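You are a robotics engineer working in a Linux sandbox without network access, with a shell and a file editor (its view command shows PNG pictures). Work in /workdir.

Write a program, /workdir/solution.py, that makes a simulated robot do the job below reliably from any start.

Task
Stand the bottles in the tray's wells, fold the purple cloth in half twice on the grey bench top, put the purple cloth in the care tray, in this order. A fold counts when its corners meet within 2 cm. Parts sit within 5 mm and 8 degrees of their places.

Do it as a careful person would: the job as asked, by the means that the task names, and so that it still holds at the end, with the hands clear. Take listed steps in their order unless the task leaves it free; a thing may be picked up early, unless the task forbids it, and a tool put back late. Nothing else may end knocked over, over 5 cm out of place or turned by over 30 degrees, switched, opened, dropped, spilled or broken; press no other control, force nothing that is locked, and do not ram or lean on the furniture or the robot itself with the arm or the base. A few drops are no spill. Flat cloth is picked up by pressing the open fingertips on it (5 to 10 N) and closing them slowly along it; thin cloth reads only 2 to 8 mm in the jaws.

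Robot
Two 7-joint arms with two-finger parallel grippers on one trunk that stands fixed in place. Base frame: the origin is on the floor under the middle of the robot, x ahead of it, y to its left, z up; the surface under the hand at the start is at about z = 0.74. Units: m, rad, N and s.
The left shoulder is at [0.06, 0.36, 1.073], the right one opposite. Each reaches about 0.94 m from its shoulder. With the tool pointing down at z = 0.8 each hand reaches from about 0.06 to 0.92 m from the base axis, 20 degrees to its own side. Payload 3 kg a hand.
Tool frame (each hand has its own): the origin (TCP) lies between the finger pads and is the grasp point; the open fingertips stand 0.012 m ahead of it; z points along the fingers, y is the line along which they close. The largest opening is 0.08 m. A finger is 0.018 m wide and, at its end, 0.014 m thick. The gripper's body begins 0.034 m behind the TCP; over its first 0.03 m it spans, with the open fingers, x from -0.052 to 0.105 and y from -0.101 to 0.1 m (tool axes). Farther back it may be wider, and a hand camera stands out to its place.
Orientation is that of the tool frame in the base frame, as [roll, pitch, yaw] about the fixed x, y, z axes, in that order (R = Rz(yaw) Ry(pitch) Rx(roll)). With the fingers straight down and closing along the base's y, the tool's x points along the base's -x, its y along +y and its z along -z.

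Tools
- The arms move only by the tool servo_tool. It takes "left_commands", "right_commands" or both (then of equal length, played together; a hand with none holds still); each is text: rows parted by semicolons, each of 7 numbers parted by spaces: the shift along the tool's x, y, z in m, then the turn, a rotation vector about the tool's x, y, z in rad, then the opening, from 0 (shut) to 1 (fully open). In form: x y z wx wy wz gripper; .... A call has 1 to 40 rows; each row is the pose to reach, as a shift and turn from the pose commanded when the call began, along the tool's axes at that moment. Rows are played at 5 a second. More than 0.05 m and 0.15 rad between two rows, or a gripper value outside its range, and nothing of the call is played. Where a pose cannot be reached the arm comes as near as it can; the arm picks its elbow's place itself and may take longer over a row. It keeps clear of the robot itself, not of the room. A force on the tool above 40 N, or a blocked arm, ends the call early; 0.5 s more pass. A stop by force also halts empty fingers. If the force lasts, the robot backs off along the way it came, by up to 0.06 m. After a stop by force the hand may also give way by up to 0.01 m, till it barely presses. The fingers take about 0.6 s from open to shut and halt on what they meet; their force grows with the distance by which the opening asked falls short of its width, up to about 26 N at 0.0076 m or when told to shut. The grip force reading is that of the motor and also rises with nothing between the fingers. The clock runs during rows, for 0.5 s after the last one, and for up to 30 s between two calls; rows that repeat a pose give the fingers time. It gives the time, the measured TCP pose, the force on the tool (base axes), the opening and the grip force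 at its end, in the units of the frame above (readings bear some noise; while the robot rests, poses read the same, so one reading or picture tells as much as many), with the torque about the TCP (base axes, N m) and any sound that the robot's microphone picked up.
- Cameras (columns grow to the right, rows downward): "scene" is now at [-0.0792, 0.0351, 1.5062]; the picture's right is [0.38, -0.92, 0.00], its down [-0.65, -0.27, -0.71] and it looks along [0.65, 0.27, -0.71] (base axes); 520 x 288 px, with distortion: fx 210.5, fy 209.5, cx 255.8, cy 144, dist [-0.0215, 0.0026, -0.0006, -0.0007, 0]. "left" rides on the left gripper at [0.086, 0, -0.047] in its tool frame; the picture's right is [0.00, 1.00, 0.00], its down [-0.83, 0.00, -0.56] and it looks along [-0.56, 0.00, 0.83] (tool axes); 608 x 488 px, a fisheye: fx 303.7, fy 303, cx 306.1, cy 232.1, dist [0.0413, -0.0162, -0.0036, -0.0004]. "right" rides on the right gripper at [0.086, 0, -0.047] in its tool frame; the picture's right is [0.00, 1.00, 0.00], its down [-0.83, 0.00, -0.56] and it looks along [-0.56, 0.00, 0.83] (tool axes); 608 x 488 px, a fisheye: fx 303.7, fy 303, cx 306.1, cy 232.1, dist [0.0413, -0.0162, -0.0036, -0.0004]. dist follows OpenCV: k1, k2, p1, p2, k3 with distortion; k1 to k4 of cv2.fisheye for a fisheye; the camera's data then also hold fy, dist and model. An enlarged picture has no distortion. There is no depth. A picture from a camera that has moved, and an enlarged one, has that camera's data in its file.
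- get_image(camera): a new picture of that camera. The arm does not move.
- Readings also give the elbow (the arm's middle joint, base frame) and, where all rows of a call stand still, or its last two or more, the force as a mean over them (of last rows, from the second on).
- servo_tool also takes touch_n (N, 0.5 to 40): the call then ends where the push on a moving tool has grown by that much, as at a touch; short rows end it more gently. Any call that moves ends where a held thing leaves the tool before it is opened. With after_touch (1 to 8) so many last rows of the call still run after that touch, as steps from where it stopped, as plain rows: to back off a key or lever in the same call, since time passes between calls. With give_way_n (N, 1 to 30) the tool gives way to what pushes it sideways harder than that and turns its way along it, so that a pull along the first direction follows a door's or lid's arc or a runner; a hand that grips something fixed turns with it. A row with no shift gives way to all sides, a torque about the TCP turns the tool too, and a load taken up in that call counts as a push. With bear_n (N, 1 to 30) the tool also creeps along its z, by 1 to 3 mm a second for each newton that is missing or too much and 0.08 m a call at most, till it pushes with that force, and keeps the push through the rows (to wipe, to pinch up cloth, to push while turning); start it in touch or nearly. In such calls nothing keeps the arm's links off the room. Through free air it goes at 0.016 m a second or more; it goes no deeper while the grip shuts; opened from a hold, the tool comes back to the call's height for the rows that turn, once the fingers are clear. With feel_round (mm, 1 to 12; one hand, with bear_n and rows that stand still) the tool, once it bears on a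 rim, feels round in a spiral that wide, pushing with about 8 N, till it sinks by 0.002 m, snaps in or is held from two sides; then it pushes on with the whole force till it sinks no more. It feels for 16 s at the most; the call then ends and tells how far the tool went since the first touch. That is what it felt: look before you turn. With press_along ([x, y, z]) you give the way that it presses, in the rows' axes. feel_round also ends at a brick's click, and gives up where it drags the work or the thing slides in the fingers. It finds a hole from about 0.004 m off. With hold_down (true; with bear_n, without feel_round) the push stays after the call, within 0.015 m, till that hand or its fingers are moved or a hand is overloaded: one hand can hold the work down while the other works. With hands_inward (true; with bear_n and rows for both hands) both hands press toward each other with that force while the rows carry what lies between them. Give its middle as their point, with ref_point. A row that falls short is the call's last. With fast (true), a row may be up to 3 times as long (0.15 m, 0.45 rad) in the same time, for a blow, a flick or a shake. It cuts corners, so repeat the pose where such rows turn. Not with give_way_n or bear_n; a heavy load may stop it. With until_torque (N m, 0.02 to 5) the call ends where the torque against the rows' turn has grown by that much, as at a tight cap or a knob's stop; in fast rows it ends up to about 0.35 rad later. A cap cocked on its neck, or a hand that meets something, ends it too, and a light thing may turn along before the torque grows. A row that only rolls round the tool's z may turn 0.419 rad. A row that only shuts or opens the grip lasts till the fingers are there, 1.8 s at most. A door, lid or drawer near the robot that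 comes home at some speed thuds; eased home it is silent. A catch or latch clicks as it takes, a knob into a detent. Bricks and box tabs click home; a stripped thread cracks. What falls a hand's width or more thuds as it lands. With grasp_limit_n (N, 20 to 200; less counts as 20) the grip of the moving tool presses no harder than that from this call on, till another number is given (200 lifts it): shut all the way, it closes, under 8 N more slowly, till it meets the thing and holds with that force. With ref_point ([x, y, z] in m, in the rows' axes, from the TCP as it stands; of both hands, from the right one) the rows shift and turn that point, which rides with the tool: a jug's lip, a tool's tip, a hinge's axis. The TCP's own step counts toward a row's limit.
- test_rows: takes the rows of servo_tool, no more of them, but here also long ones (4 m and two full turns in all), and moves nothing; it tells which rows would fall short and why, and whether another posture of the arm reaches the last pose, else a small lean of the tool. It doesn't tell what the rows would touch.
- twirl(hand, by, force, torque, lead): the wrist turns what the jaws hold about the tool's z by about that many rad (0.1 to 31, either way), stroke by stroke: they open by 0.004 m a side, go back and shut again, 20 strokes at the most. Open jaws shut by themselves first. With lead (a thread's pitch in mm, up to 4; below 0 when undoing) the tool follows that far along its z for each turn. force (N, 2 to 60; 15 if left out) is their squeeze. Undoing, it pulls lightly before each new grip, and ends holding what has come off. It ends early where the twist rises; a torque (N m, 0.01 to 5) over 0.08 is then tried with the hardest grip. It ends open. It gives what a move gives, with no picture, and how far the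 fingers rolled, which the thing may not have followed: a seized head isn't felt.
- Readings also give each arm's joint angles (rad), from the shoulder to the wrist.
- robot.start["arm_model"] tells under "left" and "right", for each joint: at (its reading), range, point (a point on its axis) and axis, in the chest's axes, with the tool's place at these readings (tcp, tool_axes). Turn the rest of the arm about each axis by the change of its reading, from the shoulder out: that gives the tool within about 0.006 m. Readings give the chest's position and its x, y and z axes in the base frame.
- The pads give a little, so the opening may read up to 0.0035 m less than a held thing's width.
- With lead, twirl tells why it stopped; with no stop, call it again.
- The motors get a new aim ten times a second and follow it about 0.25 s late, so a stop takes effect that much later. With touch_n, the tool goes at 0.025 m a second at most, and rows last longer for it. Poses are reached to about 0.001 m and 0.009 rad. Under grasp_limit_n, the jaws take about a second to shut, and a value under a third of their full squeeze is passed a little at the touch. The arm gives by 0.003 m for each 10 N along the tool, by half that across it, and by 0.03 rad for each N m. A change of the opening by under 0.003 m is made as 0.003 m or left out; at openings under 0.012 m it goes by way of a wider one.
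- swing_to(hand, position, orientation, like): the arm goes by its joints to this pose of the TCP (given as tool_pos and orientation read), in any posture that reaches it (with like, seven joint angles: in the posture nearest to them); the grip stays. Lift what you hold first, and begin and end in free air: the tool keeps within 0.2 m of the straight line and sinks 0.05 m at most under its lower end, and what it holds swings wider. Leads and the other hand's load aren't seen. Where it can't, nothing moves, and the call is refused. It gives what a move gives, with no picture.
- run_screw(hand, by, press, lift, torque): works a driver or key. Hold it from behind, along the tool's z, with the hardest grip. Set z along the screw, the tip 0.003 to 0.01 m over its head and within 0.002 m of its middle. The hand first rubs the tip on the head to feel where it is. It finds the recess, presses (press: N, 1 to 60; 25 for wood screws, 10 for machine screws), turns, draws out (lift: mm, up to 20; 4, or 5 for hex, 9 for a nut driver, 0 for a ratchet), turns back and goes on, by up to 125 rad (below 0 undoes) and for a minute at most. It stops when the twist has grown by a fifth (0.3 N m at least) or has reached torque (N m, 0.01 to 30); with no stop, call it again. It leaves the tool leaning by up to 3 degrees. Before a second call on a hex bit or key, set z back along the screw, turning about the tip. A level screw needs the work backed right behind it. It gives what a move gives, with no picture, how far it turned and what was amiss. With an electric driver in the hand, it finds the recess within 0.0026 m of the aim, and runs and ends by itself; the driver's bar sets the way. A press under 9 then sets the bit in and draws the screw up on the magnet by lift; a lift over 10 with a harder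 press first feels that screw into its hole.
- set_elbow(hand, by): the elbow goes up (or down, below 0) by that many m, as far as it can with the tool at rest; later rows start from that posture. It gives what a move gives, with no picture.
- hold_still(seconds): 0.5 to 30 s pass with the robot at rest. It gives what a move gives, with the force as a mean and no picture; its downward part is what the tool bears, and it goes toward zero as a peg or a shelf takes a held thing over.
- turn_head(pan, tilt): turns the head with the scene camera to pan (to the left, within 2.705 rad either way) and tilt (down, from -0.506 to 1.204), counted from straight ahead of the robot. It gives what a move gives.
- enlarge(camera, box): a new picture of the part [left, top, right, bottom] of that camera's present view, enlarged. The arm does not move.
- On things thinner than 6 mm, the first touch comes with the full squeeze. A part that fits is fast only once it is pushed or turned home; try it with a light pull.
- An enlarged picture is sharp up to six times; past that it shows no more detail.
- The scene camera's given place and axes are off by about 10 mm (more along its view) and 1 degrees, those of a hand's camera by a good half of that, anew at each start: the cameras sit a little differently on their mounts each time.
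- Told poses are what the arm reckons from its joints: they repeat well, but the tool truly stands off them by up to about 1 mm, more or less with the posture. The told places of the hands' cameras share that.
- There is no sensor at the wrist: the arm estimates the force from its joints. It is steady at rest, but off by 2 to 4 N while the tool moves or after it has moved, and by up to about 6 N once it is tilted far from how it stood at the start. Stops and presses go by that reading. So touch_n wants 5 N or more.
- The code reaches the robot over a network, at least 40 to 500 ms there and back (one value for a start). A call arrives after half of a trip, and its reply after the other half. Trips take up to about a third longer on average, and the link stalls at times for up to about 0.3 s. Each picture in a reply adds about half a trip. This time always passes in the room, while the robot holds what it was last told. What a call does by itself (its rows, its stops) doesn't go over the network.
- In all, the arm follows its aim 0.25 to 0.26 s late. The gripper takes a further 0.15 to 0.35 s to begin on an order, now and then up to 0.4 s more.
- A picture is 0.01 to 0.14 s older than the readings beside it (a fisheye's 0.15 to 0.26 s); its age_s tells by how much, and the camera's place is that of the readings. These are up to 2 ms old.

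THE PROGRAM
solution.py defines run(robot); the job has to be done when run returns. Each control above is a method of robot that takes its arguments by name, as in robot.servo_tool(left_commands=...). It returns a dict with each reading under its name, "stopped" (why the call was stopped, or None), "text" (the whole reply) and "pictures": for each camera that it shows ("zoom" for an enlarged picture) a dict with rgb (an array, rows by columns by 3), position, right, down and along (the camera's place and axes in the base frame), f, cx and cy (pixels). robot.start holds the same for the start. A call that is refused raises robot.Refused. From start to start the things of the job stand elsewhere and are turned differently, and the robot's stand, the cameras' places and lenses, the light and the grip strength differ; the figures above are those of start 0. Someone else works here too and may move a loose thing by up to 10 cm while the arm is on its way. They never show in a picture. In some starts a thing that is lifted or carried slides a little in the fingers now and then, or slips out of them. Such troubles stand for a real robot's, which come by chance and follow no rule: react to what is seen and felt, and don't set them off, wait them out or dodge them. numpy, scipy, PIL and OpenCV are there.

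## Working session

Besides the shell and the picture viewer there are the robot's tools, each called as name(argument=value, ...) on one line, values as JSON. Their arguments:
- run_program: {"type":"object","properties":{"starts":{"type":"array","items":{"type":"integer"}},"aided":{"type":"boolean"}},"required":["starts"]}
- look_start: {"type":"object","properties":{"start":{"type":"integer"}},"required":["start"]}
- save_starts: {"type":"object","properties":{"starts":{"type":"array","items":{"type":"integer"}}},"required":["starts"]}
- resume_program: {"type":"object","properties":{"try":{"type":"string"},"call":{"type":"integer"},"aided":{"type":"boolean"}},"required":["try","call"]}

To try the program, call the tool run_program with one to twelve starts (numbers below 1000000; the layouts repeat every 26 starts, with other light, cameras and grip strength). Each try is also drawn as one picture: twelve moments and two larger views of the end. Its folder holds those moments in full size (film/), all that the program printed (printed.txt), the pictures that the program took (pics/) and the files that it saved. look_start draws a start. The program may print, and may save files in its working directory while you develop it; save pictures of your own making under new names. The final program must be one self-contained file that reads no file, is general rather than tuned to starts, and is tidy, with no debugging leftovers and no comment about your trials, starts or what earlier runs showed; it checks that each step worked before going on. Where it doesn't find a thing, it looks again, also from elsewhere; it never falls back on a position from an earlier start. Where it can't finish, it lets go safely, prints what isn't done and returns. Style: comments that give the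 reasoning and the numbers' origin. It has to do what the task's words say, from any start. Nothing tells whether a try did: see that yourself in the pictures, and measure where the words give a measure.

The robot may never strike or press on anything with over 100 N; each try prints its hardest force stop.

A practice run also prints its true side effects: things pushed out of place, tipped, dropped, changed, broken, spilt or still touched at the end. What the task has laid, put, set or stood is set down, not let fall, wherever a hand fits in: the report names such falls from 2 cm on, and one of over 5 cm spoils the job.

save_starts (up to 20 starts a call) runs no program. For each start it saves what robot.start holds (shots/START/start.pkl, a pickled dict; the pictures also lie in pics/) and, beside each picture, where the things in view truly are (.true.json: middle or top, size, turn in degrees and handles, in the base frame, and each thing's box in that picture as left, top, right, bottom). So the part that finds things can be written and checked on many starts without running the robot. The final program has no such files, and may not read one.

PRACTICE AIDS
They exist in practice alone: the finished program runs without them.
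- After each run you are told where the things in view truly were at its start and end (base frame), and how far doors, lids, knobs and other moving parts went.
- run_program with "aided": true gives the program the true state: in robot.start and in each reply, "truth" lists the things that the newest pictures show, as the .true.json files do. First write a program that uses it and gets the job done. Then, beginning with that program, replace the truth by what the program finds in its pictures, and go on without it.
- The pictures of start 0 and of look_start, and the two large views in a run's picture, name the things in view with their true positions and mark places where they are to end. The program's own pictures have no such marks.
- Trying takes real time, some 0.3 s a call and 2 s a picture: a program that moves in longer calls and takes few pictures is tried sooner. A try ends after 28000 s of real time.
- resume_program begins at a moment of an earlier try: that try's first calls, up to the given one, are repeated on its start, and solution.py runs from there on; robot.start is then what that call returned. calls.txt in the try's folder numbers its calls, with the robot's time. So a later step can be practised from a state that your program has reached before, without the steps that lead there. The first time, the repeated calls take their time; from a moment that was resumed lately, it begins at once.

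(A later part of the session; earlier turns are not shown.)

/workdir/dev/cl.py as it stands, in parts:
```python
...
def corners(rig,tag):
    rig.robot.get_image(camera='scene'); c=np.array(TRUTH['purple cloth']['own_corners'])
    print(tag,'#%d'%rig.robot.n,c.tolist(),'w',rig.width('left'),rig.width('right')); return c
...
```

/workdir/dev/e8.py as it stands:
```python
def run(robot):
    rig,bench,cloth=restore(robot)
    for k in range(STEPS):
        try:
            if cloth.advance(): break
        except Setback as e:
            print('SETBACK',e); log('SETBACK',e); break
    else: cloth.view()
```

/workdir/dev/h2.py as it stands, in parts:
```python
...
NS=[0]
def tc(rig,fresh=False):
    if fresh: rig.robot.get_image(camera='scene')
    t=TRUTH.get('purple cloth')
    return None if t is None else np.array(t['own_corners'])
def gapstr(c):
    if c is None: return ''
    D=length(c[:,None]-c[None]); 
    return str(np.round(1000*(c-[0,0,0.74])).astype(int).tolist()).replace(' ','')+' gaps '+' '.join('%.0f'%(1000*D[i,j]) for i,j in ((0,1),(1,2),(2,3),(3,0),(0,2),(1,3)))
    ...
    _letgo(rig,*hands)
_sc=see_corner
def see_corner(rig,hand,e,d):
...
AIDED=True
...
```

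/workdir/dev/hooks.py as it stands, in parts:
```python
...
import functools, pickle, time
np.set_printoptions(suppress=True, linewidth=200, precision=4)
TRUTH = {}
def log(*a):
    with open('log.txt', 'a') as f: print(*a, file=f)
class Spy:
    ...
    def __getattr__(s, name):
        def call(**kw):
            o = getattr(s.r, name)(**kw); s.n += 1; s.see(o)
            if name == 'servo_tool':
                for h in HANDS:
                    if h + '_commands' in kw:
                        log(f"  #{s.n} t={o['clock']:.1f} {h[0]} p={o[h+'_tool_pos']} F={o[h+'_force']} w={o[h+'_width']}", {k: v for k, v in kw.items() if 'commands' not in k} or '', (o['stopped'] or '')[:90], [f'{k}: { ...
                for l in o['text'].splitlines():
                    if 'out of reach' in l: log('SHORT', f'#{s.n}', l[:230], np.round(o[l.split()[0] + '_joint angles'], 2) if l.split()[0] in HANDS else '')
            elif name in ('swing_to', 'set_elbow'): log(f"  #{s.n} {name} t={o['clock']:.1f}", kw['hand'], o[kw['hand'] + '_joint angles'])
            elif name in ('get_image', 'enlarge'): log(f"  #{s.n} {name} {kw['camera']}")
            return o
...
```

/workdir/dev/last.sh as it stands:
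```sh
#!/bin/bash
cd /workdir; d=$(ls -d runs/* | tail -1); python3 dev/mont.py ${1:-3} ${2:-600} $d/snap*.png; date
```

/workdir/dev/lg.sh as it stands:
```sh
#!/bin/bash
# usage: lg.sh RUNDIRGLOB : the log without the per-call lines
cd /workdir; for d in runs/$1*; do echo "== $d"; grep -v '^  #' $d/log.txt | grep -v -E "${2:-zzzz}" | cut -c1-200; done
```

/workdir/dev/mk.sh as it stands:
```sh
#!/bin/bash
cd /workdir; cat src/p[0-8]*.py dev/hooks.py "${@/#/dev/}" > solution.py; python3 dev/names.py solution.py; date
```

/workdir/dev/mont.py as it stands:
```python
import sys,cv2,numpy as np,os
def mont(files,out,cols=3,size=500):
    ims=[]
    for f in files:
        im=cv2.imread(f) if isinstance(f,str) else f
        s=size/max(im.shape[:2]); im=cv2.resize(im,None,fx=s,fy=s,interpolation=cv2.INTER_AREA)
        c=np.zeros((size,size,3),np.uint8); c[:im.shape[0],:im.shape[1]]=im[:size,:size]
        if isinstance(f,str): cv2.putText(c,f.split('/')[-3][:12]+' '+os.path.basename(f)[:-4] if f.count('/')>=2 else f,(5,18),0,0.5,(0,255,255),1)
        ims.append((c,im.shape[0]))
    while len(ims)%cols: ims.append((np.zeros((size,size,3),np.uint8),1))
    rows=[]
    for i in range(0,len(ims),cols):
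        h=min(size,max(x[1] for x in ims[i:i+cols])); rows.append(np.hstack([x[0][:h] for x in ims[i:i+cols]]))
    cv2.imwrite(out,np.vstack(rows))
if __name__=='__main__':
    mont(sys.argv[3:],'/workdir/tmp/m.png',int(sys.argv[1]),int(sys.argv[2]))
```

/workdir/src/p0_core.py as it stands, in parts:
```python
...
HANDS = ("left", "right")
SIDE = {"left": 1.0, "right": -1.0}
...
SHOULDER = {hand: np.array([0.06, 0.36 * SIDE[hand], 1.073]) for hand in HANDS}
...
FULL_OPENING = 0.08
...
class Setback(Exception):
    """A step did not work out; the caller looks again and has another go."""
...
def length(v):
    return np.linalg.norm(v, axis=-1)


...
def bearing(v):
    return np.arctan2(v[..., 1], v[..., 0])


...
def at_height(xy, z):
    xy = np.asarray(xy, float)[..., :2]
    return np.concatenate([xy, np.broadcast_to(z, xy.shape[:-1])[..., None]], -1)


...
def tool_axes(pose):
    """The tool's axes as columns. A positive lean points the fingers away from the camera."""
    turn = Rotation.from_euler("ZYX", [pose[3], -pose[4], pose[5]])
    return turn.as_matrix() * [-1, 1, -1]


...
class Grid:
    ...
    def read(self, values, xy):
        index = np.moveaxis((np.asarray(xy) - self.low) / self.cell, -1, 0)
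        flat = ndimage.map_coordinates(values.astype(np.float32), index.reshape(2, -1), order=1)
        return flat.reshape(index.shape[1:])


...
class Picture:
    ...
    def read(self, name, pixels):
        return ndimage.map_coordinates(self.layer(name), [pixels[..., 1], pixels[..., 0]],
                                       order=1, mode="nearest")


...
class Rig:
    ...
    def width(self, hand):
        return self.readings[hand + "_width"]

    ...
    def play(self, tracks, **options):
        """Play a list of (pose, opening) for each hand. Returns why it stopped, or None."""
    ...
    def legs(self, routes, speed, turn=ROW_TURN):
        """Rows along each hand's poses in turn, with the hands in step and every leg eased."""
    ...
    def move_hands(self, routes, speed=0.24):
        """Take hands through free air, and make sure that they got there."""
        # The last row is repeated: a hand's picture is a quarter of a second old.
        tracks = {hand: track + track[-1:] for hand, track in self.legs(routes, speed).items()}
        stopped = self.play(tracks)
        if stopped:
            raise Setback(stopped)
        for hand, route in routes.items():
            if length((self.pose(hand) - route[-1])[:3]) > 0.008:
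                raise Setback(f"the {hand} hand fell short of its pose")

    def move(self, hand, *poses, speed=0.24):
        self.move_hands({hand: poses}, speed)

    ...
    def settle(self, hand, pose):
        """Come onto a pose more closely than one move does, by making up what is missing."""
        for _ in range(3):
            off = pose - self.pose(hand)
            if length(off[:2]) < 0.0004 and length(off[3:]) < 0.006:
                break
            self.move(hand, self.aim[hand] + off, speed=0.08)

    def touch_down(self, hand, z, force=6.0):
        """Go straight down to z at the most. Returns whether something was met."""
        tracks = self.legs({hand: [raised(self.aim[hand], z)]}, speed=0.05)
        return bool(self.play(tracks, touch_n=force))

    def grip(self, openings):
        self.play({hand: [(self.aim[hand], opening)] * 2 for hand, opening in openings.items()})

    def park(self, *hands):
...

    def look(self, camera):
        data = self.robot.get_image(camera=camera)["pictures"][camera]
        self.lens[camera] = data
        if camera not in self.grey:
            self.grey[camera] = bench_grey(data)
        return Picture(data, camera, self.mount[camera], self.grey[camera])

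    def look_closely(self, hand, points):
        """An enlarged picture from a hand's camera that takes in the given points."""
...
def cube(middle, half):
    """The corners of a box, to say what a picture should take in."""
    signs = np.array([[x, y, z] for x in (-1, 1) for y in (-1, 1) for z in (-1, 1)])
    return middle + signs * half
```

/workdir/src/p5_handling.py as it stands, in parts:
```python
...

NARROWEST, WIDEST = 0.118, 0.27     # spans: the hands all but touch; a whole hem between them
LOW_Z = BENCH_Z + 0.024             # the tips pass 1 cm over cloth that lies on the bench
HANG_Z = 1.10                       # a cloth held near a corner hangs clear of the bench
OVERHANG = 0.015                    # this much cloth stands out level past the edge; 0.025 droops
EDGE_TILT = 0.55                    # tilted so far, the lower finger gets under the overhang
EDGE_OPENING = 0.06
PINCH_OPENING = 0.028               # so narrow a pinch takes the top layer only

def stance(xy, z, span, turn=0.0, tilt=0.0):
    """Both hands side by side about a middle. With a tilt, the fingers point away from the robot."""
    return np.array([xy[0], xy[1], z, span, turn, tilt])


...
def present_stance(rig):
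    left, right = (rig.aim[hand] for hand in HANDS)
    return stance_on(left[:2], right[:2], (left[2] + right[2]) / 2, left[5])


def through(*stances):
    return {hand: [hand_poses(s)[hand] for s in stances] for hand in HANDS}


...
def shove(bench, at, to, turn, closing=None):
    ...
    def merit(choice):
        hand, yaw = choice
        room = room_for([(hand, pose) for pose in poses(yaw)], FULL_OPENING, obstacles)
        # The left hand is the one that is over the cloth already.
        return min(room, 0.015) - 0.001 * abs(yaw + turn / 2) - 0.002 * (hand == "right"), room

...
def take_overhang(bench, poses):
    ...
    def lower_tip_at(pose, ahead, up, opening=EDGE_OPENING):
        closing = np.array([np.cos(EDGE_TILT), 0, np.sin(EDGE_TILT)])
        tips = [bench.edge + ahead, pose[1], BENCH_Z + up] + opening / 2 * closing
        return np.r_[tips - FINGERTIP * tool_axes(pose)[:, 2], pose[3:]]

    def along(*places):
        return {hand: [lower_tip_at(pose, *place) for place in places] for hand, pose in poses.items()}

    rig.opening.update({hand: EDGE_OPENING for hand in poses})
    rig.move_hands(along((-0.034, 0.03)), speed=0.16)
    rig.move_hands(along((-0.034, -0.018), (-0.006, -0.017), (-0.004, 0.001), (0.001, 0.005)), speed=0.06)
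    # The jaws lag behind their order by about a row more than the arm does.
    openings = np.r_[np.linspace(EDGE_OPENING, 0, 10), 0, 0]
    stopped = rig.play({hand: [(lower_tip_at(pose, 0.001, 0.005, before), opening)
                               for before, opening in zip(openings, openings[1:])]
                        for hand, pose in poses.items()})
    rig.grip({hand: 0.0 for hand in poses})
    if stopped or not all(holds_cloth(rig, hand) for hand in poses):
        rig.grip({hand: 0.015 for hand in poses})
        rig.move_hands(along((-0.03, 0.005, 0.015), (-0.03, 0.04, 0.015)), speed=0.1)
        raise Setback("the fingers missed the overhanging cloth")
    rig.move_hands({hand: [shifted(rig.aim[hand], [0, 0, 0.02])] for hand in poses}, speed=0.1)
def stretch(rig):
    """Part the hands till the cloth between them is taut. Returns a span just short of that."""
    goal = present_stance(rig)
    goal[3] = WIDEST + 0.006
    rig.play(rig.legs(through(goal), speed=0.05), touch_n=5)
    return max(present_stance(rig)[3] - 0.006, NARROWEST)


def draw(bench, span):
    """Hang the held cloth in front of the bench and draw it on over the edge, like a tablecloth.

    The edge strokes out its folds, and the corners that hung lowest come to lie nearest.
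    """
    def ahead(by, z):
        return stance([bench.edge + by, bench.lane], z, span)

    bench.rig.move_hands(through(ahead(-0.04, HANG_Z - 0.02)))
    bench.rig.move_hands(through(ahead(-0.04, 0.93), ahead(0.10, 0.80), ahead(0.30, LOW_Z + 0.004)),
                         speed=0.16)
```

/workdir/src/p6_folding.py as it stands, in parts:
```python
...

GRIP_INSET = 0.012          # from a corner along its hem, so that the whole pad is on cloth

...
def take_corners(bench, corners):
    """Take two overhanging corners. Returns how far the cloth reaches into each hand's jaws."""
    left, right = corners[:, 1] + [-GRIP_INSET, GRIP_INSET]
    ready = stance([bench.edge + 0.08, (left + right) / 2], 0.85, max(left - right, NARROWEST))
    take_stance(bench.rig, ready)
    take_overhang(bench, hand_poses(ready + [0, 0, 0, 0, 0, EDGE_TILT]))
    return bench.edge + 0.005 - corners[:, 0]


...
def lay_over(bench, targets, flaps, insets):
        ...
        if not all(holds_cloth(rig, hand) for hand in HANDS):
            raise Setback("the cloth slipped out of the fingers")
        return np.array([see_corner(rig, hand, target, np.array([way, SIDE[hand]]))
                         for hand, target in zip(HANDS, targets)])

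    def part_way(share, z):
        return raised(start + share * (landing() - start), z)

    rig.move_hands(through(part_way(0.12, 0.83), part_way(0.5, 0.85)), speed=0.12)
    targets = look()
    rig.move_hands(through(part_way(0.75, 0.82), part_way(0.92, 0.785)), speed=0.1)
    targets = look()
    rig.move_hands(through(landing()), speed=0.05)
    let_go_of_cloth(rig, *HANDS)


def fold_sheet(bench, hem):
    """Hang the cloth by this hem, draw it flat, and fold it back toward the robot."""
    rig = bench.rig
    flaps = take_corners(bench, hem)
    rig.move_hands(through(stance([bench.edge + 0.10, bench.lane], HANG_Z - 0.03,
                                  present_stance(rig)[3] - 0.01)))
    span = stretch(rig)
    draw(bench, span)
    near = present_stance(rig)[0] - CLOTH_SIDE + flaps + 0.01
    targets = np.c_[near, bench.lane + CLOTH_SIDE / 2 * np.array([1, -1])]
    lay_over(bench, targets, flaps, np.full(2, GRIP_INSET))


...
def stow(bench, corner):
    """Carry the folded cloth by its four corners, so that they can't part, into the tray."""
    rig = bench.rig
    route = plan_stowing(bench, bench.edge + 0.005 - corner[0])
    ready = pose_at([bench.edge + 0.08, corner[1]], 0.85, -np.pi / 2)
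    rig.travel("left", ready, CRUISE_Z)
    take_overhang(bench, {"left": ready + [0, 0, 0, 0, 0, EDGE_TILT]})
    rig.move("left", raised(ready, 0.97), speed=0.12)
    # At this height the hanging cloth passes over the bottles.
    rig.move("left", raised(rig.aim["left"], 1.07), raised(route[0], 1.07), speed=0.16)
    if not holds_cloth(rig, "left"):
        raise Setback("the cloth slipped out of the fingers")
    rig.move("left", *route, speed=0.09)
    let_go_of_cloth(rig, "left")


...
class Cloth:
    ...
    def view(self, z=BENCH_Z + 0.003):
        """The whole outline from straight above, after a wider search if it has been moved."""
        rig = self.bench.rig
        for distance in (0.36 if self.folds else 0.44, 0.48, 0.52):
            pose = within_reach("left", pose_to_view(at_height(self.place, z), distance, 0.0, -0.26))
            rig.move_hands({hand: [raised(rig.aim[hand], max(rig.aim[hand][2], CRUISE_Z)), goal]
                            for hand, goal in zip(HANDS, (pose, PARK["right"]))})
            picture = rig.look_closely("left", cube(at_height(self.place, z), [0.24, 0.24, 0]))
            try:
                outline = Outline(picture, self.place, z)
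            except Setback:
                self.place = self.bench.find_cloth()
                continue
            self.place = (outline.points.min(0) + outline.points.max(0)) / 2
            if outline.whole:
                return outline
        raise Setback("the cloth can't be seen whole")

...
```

View /workdir/tmp/m.png

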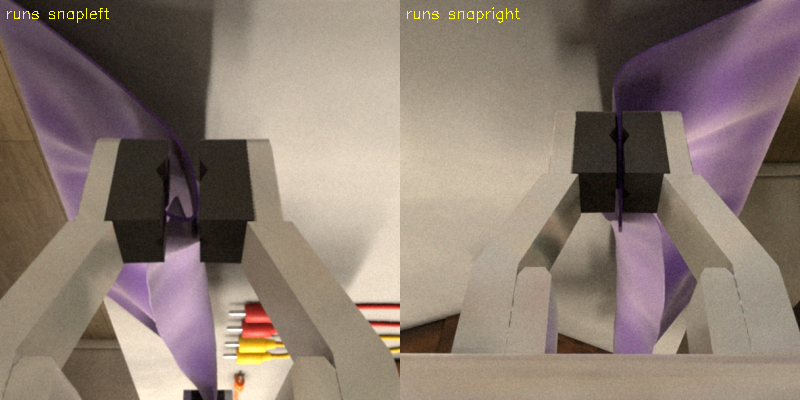

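```bash
cd /workdir && python3 - <<'EOF'
p='/workdir/src/p5_handling.py'; s=open(p).read()
s=s.replace("EDGE_TILT = 0.55  ","EDGE_TILT = 0.6   ").replace("EDGE_OPENING = 0.06\n","").replace("EDGE_OPENING","FULL_OPENING")
s=s.replace("along((-0.034, 0.03))","along((-0.034, 0.02))")
s=s.replace("along((-0.034, -0.018), (-0.006, -0.017), (-0.004, 0.001), (0.001, 0.005))","along((-0.034, -0.028), (-0.003, -0.028), (-0.002, 0.004))")
s=s.replace("np.linspace(FULL_OPENING, 0, 10)","np.linspace(FULL_OPENING, 0, 11)").replace("lower_tip_at(pose, 0.001, 0.005, before)","lower_tip_at(pose, -0.002, 0.004, before)")
s=s.replace("NARROWEST, WIDEST = 0.118, 0.27 ","NARROWEST, WIDEST = 0.118, 0.25 ")
open(p,'w').write(s)
p='/workdir/src/p6_folding.py'; s=open(p).read()
s=s.replace("GRIP_INSET = 0.012 ","GRIP_INSET = 0.021 ")
s=s.replace('''    left, right = corners[:, 1] + [-GRIP_INSET, GRIP_INSET]
    ready = stance([bench.edge + 0.08, (left + right) / 2], 0.85, max(left - right, NARROWEST))
''','''    spare = np.clip(np.ptp(corners[:, 1]) - NARROWEST, 0, 2 * GRIP_INSET)
    inset = min(0.7 * spare, GRIP_INSET)        # on a narrow end, the left one gets the more
    span = max(np.ptp(corners[:, 1]) - spare, NARROWEST)
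    ready = stance([bench.edge + 0.08, corners[0, 1] - inset - span / 2], 0.85, span)
''')
s=s.replace("    return bench.edge + 0.005 - corners[:, 0]\n","    return bench.edge + 0.002 - corners[:, 0]\n").replace("bench.edge + 0.005 - corner[0]","bench.edge + 0.002 - corner[0]")
s=s.replace('''    rig.move_hands(through(stance([bench.edge + 0.10, bench.lane], HANG_Z - 0.03,
                                  present_stance(rig)[3] - 0.01)))
    span = stretch(rig)
    draw(bench, span)
''','''    span = present_stance(rig)[3] - 0.003
    rig.move_hands(through(stance([bench.edge + 0.10, bench.lane], HANG_Z - 0.03, span)))
    draw(bench, span)
''')
s=s.replace('''            picture = rig.look_closely("left", cube(at_height(self.place, z)''','''            rig.untwist(*HANDS)
            picture = rig.look_closely("left", cube(at_height(self.place, z)''')
open(p,'w').write(s)
p='/workdir/src/p0_core.py'; s=open(p).read()
s=s.replace('''    def look(self, camera):''','''    def untwist(self, *hands):
        """Put elbows back on top. They wander as the hands move, till the arms meet each other."""
        for hand in hands:
            if abs(self.readings[hand + "_joint angles"][2]) > 0.35:
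                pose = self.aim[hand]
                inward = -SIDE[hand] * bearing(pose - at_height(SHOULDER[hand], 0)[0])
                try:
                    self.readings = self.robot.swing_to(
                        hand=hand, position=pose[:3].tolist(),
                        orientation=Rotation.from_matrix(tool_axes(pose)).as_euler("xyz").tolist(),
                        like=[inward, -0.2, 0.0, 2.3, 0.0, 1.0, inward + SIDE[hand] * pose[3]])
                except self.robot.Refused:
                    pass        # nothing has moved, and the present posture may well do

    def look(self, camera):'''.replace("pose - at_height(SHOULDER[hand], 0)[0]","pose[:3] - SHOULDER[hand]"))
open(p,'w').write(s)
p='/workdir/dev/hooks.py'; s=open(p).read()
s=s.replace("w={o[h+'_width']}\"","w={o[h+'_width']} q={np.round(o[h+'_joint angles'],1).tolist()}\"")
open(p,'w').write(s)
p='/workdir/dev/h2.py'; s=open(p).read()
s=s.replace("_sc=see_corner","""_to=take_overhang
def take_overhang(bench,poses):
    rig=bench.rig; _to(bench,poses)
    log('TOOK',[rig.pose(h)[:3] for h in poses],[rig.width(h) for h in poses],gapstr(tc(rig,True)) if AIDED else '')
    if AIDED:
      for h in poses:
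        p=rig.look_closely(h,cube(rig.pose(h)[:3],[0.025,0.025,0.025]))
        cv2.imwrite(f'snap{NS[0]-1:02d}{h[0]}.png',np.clip(p.data['rgb'][...,::-1]*(200/p.grey.mean()),0,255).astype(np.uint8))
_sc=see_corner""")
open(p,'w').write(s)
EOF
dev/mk.sh h2.py state.py e8.py
```

```text
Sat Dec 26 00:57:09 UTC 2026
```

resume_program(try="041_start11", call=186, aided=true)

```text
start 11: the program ran to its end; ended at 332 s after 17 calls; force stops 0; side effects: gc cloth is still touched; picture: runs/046_start11/film.png
truly, at the start (base frame, m): care tray middle [0.597, 0.374, 0.755], turned 126.0 degrees; polish bottle middle [0.794, -0.14, 0.795], turned -57.0 degrees; cleaner bottle middle [0.403, -0.096, 0.789], turned -129.0 degrees; oil bottle middle [0.697, -0.316, 0.783], turned -111.0 degrees; purple cloth middle [0.626, 0.109, 0.757], its own corners [[0.556, 0.133, 0.741], [0.53, 0.069, 0.743], [0.661, 0.13, 0.762], [0.576, 0.18, 0.741]], 24% lying open; grey bench top top [0.699, -0.467, 0.74], turned -90.0 degrees; tray top [0.619, 0.391, 0.745], turned 126.0 degrees; red lead middle [0.581, -0.245, 0.743]; yellow lead middle [0.58, -0.33, 0.743]; red plug middle [0.481, -0.225, 0.746], turned -90.0 degrees; red plug middle [0.481, -0.265, 0.746], turned -90.0 degrees; yellow plug middle [0.481, -0.31, 0.746], turned -90.0 degrees; yellow plug middle [0.481, -0.35, 0.746], turned -90.0 degrees; orange plug middle [0.48, -0.46, 0.746], turned -180.0 degrees; modular synthesizer middle [0.62, -0.535, 0.772], turned -90.0 degrees; orange plug middle [0.44, -0.46, 0.746], turned -180.0 degrees
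truly, at the end (base frame, m): care tray middle [0.597, 0.374, 0.755], turned 126.0 degrees; polish bottle middle [0.548, 0.254, 0.8], turned -62.0 degrees; cleaner bottle middle [0.505, 0.313, 0.794], turned -140.0 degrees; oil bottle middle [0.466, 0.366, 0.788], turned -126.0 degrees; purple cloth middle [0.371, -0.038, 0.703], its own corners [[0.427, 0.109, 0.824], [0.437, -0.17, 0.822], [0.339, -0.186, 0.575], [0.362, 0.093, 0.568]], 32% lying open; tray top [0.619, 0.391, 0.745], turned 126.0 degrees; red plug middle [0.481, -0.225, 0.746], turned -90.0 degrees; red plug middle [0.481, -0.265, 0.746], turned -90.0 degrees; yellow plug middle [0.481, -0.31, 0.746], turned -90.0 degrees; red lead middle [0.581, -0.245, 0.743]; yellow plug middle [0.481, -0.35, 0.746], turned -90.0 degrees; yellow lead middle [0.58, -0.33, 0.743]; orange plug middle [0.44, -0.46, 0.746], turned -180.0 degrees; orange plug middle [0.48, -0.46, 0.746], turned -180.0 degrees; orange lead middle [0.46, -0.56, 0.743]; modular synthesizer middle [0.62, -0.535, 0.772], turned -90.0 degrees
SETBACK the left hand fell short of its pose
```

```bash
cd /workdir && dev/lg.sh 046; dev/last.sh 6 270
```

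```text
== runs/046_start11
VIEW v0 #5 f0 t=306 area 0.74 rect 247 x 289 fill 0.83 [[341,110,-10],[335,-177,-3],[579,-55,6],[468,65,1]] gaps 287 273 164 135 290 276
TOOK [array([0.3411, 0.0906, 0.7742]), array([ 0.3416, -0.1556,  0.7749])] [0.0019, 0.0019] [[340,109,36],[337,-173,42],[572,-52,6],[460,66,1]] gaps 282 267 163 132 284 272
take_corners ([[ 0.3383  0.1115]
 [ 0.3331 -0.1775]]) -> [0.0143 0.0195]
SHORT #17 left hand out of reach, approached as far as the arm can: row 14 (row 14: the arm would meet the other arm; short by 0.012 m and 0.0 rad) [ 2.1   1.17 -1.36  2.42  1.44  1.14 -1.81]
SETBACK the left hand fell short of its pose
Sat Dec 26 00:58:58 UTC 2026
```

View /workdir/tmp/m.png

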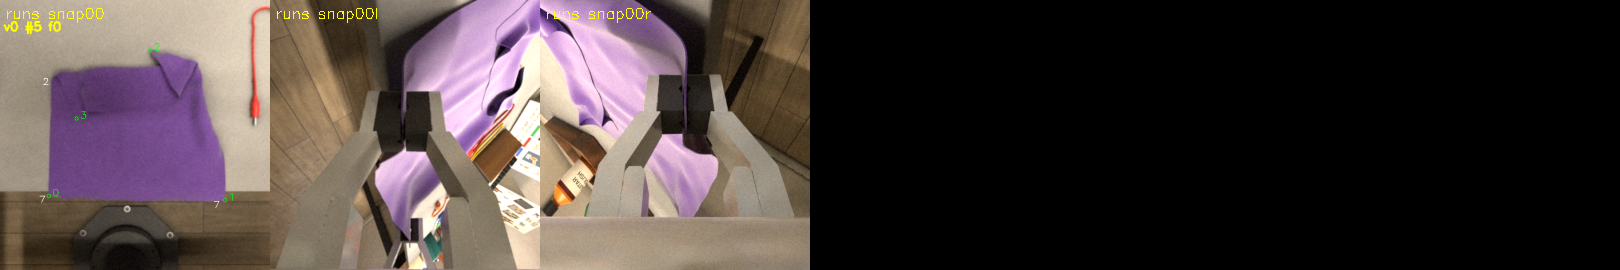

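```bash
cd /workdir && grep -E '^  #.*(q=|swing)' runs/046_start11/log.txt | sed -E 's/F=\[[^]]*\] //' | cut -c1-130
```

```text
  #3 t=306.0 l p=[0.4534, -0.0296, 1.1113] w=0.0 q=[0.8, 0.1, -0.1, 1.8, 0.2, 1.4, 0.7]   
  #3 t=306.0 r p=[0.4201, -0.4501, 1.1002] w=0.0 q=[-0.1, -0.6, -0.2, 2.5, -0.1, 1.2, -0.2]   
  #6 t=311.1 l p=[0.4304, 0.0908, 0.8507] w=0.0 q=[0.8, 0.2, -0.1, 2.5, 0.0, 0.4, -1.0]   
  #6 t=311.1 r p=[0.4312, -0.1557, 0.8506] w=0.0 q=[0.6, 0.1, -0.1, 2.7, 0.0, 0.4, -1.1]   
  #7 t=314.2 l p=[0.3428, 0.091, 0.7932] w=0.0802 q=[2.2, 0.9, -1.2, 2.8, -0.7, -0.4, 0.4]   
  #7 t=314.2 r p=[0.3429, -0.1553, 0.7934] w=0.0798 q=[0.5, 0.2, 0.1, 2.8, -2.2, 0.5, 1.3]   
  #8 t=317.8 l p=[0.374, 0.0913, 0.7772] w=0.0802 q=[2.0, 1.0, -1.2, 2.7, -0.7, -0.5, 0.4]   
  #8 t=317.8 r p=[0.3744, -0.1555, 0.7776] w=0.0798 q=[0.4, 0.3, 0.1, 2.7, -2.3, 0.5, 1.3]   
  #9 t=320.9 l p=[0.3416, 0.0907, 0.7564] w=0.0019 q=[2.1, 1.1, -1.1, 2.8, -0.6, -0.5, 0.4]   
  #9 t=320.9 r p=[0.3416, -0.1557, 0.7549] w=0.0019 q=[0.5, 0.3, 0.2, 2.7, -2.3, 0.6, 1.4]   
  #10 t=321.9 l p=[0.3417, 0.0907, 0.7564] w=0.0019 q=[2.1, 1.1, -1.1, 2.8, -0.6, -0.5, 0.4]   
  #10 t=321.9 r p=[0.3418, -0.1558, 0.7549] w=0.0019 q=[0.5, 0.3, 0.2, 2.7, -2.3, 0.6, 1.4]   
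  #11 t=323.0 l p=[0.3411, 0.0906, 0.7742] w=0.0019 q=[2.2, 1.0, -1.2, 2.8, -0.7, -0.5, 0.4]   
  #11 t=323.0 r p=[0.3416, -0.1556, 0.7749] w=0.0019 q=[0.5, 0.2, 0.2, 2.7, -2.3, 0.5, 1.3]   
  #15 t=326.8 l p=[0.4499, 0.0905, 1.0708] w=0.0019 q=[2.6, 0.5, -2.1, 2.3, 0.5, 1.1, -1.3]   
  #15 t=326.8 r p=[0.4509, -0.1539, 1.0707] w=0.0019 q=[0.9, -0.3, -0.4, 2.4, -0.1, 1.1, -1.0]   
  #16 t=328.5 l p=[0.3098, 0.0894, 1.0807] w=0.0019 q=[2.7, 1.2, -2.2, 2.5, 0.9, 1.6, -1.5]   
  #16 t=328.5 r p=[0.3114, -0.1537, 1.0813] w=0.0019 q=[0.9, -0.7, -0.2, 2.7, -0.1, 1.2, -0.8]   
  #17 t=332.3 l p=[0.4276, 0.091, 0.8212] w=0.0019 q=[2.1, 1.2, -1.4, 2.4, 1.4, 1.1, -1.8]   
  #17 t=332.3 r p=[0.437, -0.1531, 0.8132] w=0.0019 q=[0.6, 0.2, -0.1, 2.6, 0.1, 0.3, -1.1]   
```

```bash
cd /workdir && python3 - <<'EOF'
p='/workdir/src/p0_core.py'; s=open(p).read()
a=s.index("    def untwist("); b=s.index("    def look(self, camera)")
s=s[:a]+'''    def raise_elbows(self, *hands):
        """Put elbows back on top. They wander as the hands move, till the arms meet each other."""
        for hand in hands:
            # The third joint is at zero when the elbow is straight over the line to the hand.
            if abs(self.readings[hand + "_joint angles"][2]) > 0.45:
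                self.readings = self.robot.set_elbow(hand=hand, by=0.3)

'''+s[b:]
a=s.index("        stopped = self.play(tracks)\n        if stopped:\n            raise Setback(stopped)"); b=s.index("    def move(self, hand")
s=s[:a]+'''        for _ in range(3):
            stopped = self.play(tracks)
            if stopped:
                raise Setback(stopped)
            misses = np.max([[length((self.pose(hand) - pose) * [1, 1, 1, 0.1, 0.1, 0.1])
                              for pose, _ in track] for hand, track in tracks.items()], axis=0)
            if misses[-1] < 0.008:
                return
            self.raise_elbows(*HANDS)
            rest = {hand: [pose for pose, _ in track[misses.argmin():]] for hand, track in tracks.items()}
            tracks = self.legs(rest, 2 * speed)
        raise Setback("a hand fell short of its pose")

'''+s[b:]
open(p,'w').write(s)
p='/workdir/src/p6_folding.py'; s=open(p).read()
s=s.replace("rig.untwist(*HANDS)","rig.raise_elbows(*HANDS)")
s=s.replace('''    rig.move_hands(through(part_way(0.12, 0.83), part_way(0.5, 0.85)), speed=0.12)
''','''    rig.move_hands(through(part_way(0.12, 0.83), part_way(0.5, 0.85)), speed=0.12)
    rig.raise_elbows(*HANDS)
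''')
open(p,'w').write(s)
p='/workdir/src/p5_handling.py'; s=open(p).read()
s=s.replace('''    bench.rig.move_hands(through(ahead(-0.04, HANG_Z - 0.02)))
''','''    bench.rig.raise_elbows(*HANDS)
    bench.rig.move_hands(through(ahead(-0.04, HANG_Z - 0.02)))
''')
open(p,'w').write(s)
EOF
sed -i 's/STEPS=3/STEPS=5/' dev/state.py; dev/mk.sh h2.py state.py e8.py
```

```text
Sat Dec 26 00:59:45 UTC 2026
```

resume_program(try="041_start11", call=186, aided=true)

```text
start 11: the program ran to its end; ended at 407 s after 60 calls; force stops 0; side effects: gc cloth is still touched; picture: runs/047_start11/film.png
truly, at the start (base frame, m): care tray middle [0.597, 0.374, 0.755], turned 126.0 degrees; polish bottle middle [0.794, -0.14, 0.795], turned -57.0 degrees; cleaner bottle middle [0.403, -0.096, 0.789], turned -129.0 degrees; oil bottle middle [0.697, -0.316, 0.783], turned -111.0 degrees; purple cloth middle [0.626, 0.109, 0.757], its own corners [[0.556, 0.133, 0.741], [0.53, 0.069, 0.743], [0.661, 0.13, 0.762], [0.576, 0.18, 0.741]], 24% lying open; grey bench top top [0.699, -0.467, 0.74], turned -90.0 degrees; tray top [0.619, 0.391, 0.745], turned 126.0 degrees; red lead middle [0.581, -0.245, 0.743]; yellow lead middle [0.58, -0.33, 0.743]; red plug middle [0.481, -0.225, 0.746], turned -90.0 degrees; red plug middle [0.481, -0.265, 0.746], turned -90.0 degrees; yellow plug middle [0.481, -0.31, 0.746], turned -90.0 degrees; yellow plug middle [0.481, -0.35, 0.746], turned -90.0 degrees; orange plug middle [0.48, -0.46, 0.746], turned -180.0 degrees; modular synthesizer middle [0.62, -0.535, 0.772], turned -90.0 degrees; orange plug middle [0.44, -0.46, 0.746], turned -180.0 degrees
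truly, at the end (base frame, m): care tray middle [0.597, 0.374, 0.755], turned 126.0 degrees; polish bottle middle [0.548, 0.254, 0.8], turned -62.0 degrees; cleaner bottle middle [0.505, 0.313, 0.794], turned -140.0 degrees; oil bottle middle [0.466, 0.366, 0.788], turned -126.0 degrees; purple cloth middle [0.544, -0.033, 0.786], its own corners [[0.533, 0.108, 0.856], [0.535, -0.173, 0.849], [0.534, -0.177, 0.856], [0.533, 0.107, 0.856]], 19% lying open; tray top [0.619, 0.391, 0.745], turned 126.0 degrees; red plug middle [0.481, -0.225, 0.746], turned -90.0 degrees; red lead middle [0.581, -0.245, 0.743]; red plug middle [0.481, -0.265, 0.746], turned -90.0 degrees; yellow plug middle [0.481, -0.31, 0.746], turned -90.0 degrees; yellow lead middle [0.58, -0.33, 0.743]; yellow plug middle [0.481, -0.35, 0.746], turned -90.0 degrees; orange plug middle [0.48, -0.46, 0.746], turned -180.0 degrees; orange plug middle [0.44, -0.46, 0.746], turned -180.0 degrees; modular synthesizer middle [0.62, -0.535, 0.772], turned -90.0 degrees; orange lead middle [0.46, -0.56, 0.743]
SETBACK the corner to fold onto can't be seen
```

```bash
cd /workdir && sed -i 's/^np.set_printoptions(suppress=True, linewidth=200, precision=4)/np.set_printoptions(suppress=True, linewidth=200, precision=3)/; s/print(\*a, file=f)/print(*(str(x).replace("\\n", "").replace("array", "") for x in a), file=f)/' dev/hooks.py; dev/lg.sh 047; grep set_elbow runs/047*/log.txt; dev/last.sh 6 270
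```

```text
== runs/047_start11
VIEW v0 #5 f0 t=306 area 0.74 rect 247 x 289 fill 0.83 [[341,110,-10],[335,-177,-3],[579,-55,6],[468,65,1]] gaps 287 273 164 135 290 276
TOOK [array([0.3413, 0.0905, 0.7744]), array([ 0.3414, -0.1551,  0.7746])] [0.0019, 0.0019] [[339,108,38],[337,-172,42],[571,-51,6],[459,67,1]] gaps 280 266 163 132 283 271
take_corners ([[ 0.3383  0.1115]
 [ 0.3331 -0.1775]]) -> [0.0143 0.0195]
SHORT #18 left hand out of reach, approached as far as the arm can: row 14 (row 14: the arm would meet the other arm; short by 0.012 m and 0.0 rad) [ 2.08  1.09 -1.34  2.42  1.4   1.06 -1.81]
see_corner (left, [0.3918 0.1095], [-1.  1.]) -> [0.3797 0.1045]
MID [[531,108,114],[538,-171,118],[379,-184,1],[379,105,1]] gaps 279 198 289 189 348 339
see_corner (right, [ 0.3971 -0.1735], [-1. -1.]) -> [ 0.3786 -0.1813]
see_corner (left, [0.3797 0.1045], [-1.  1.]) -> [0.3807 0.1047]
MID [[421,102,49],[425,-177,54],[376,-184,1],[379,105,1]] gaps 279 73 289 64 293 291
see_corner (right, [ 0.3786 -0.1813], [-1. -1.]) -> [ 0.3758 -0.1818]
LETGO [array([0.4019, 0.0831, 0.7643]), array([ 0.4012, -0.1604,  0.7642])] [0.0019, 0.0019] [[402,101,28],[402,-177,33],[370,-186,1],[378,105,1]] gaps 278 46 291 36 290 285
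fold_sheet ([[ 0.3383  0.1115]
 [ 0.3331 -0.1775]]) -> None
VIEW v1 #36 f1 t=355 area 0.55 rect 150 x 303 fill 0.97 [[377,102,2],[378,-180,4],[370,-186,1],[378,105,1]] gaps 282 10 291 3 288 285
pull_hem_to_edge ([[ 0.379   0.105 ]
 [ 0.3707 -0.1827]]) -> None
VIEW v2 #44 f0 t=373 area 0.54 rect 149 x 301 fill 0.97 [[336,109,-3],[343,-174,2],[337,-179,-5],[337,111,-4]] gaps 283 10 290 2 288 285
TOOK [array([0.3411, 0.094 , 0.7721]), array([ 0.342 , -0.1565,  0.7751])] [0.0023, 0.0023] [[338,109,38],[343,-174,35],[337,-177,38],[338,109,36]] gaps 283 7 286 2 286 283
take_corners ([[ 0.3366  0.115 ]
 [ 0.3356 -0.1789]]) -> [0.016 0.017]
SETBACK the corner to fold onto can't be seen
  #16 set_elbow t=327.9 left [2.752, 0.368, -2.213, 2.3, 0.332, 1.091, -1.22]
  #19 set_elbow t=335.5 left [1.176, 0.283, -0.485, 2.529, 0.358, 0.382, -1.192]
  #22 set_elbow t=342.4 left [0.73, 0.358, -0.202, 2.243, 0.131, 0.557, -1.119]
  #55 set_elbow t=395.3 left [2.752, 0.37, -2.213, 2.307, 0.328, 1.087, -1.216]
  #59 set_elbow t=407.3 left [1.072, 0.407, -0.536, 2.234, 0.368, 0.585, -1.302]
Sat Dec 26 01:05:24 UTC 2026
```

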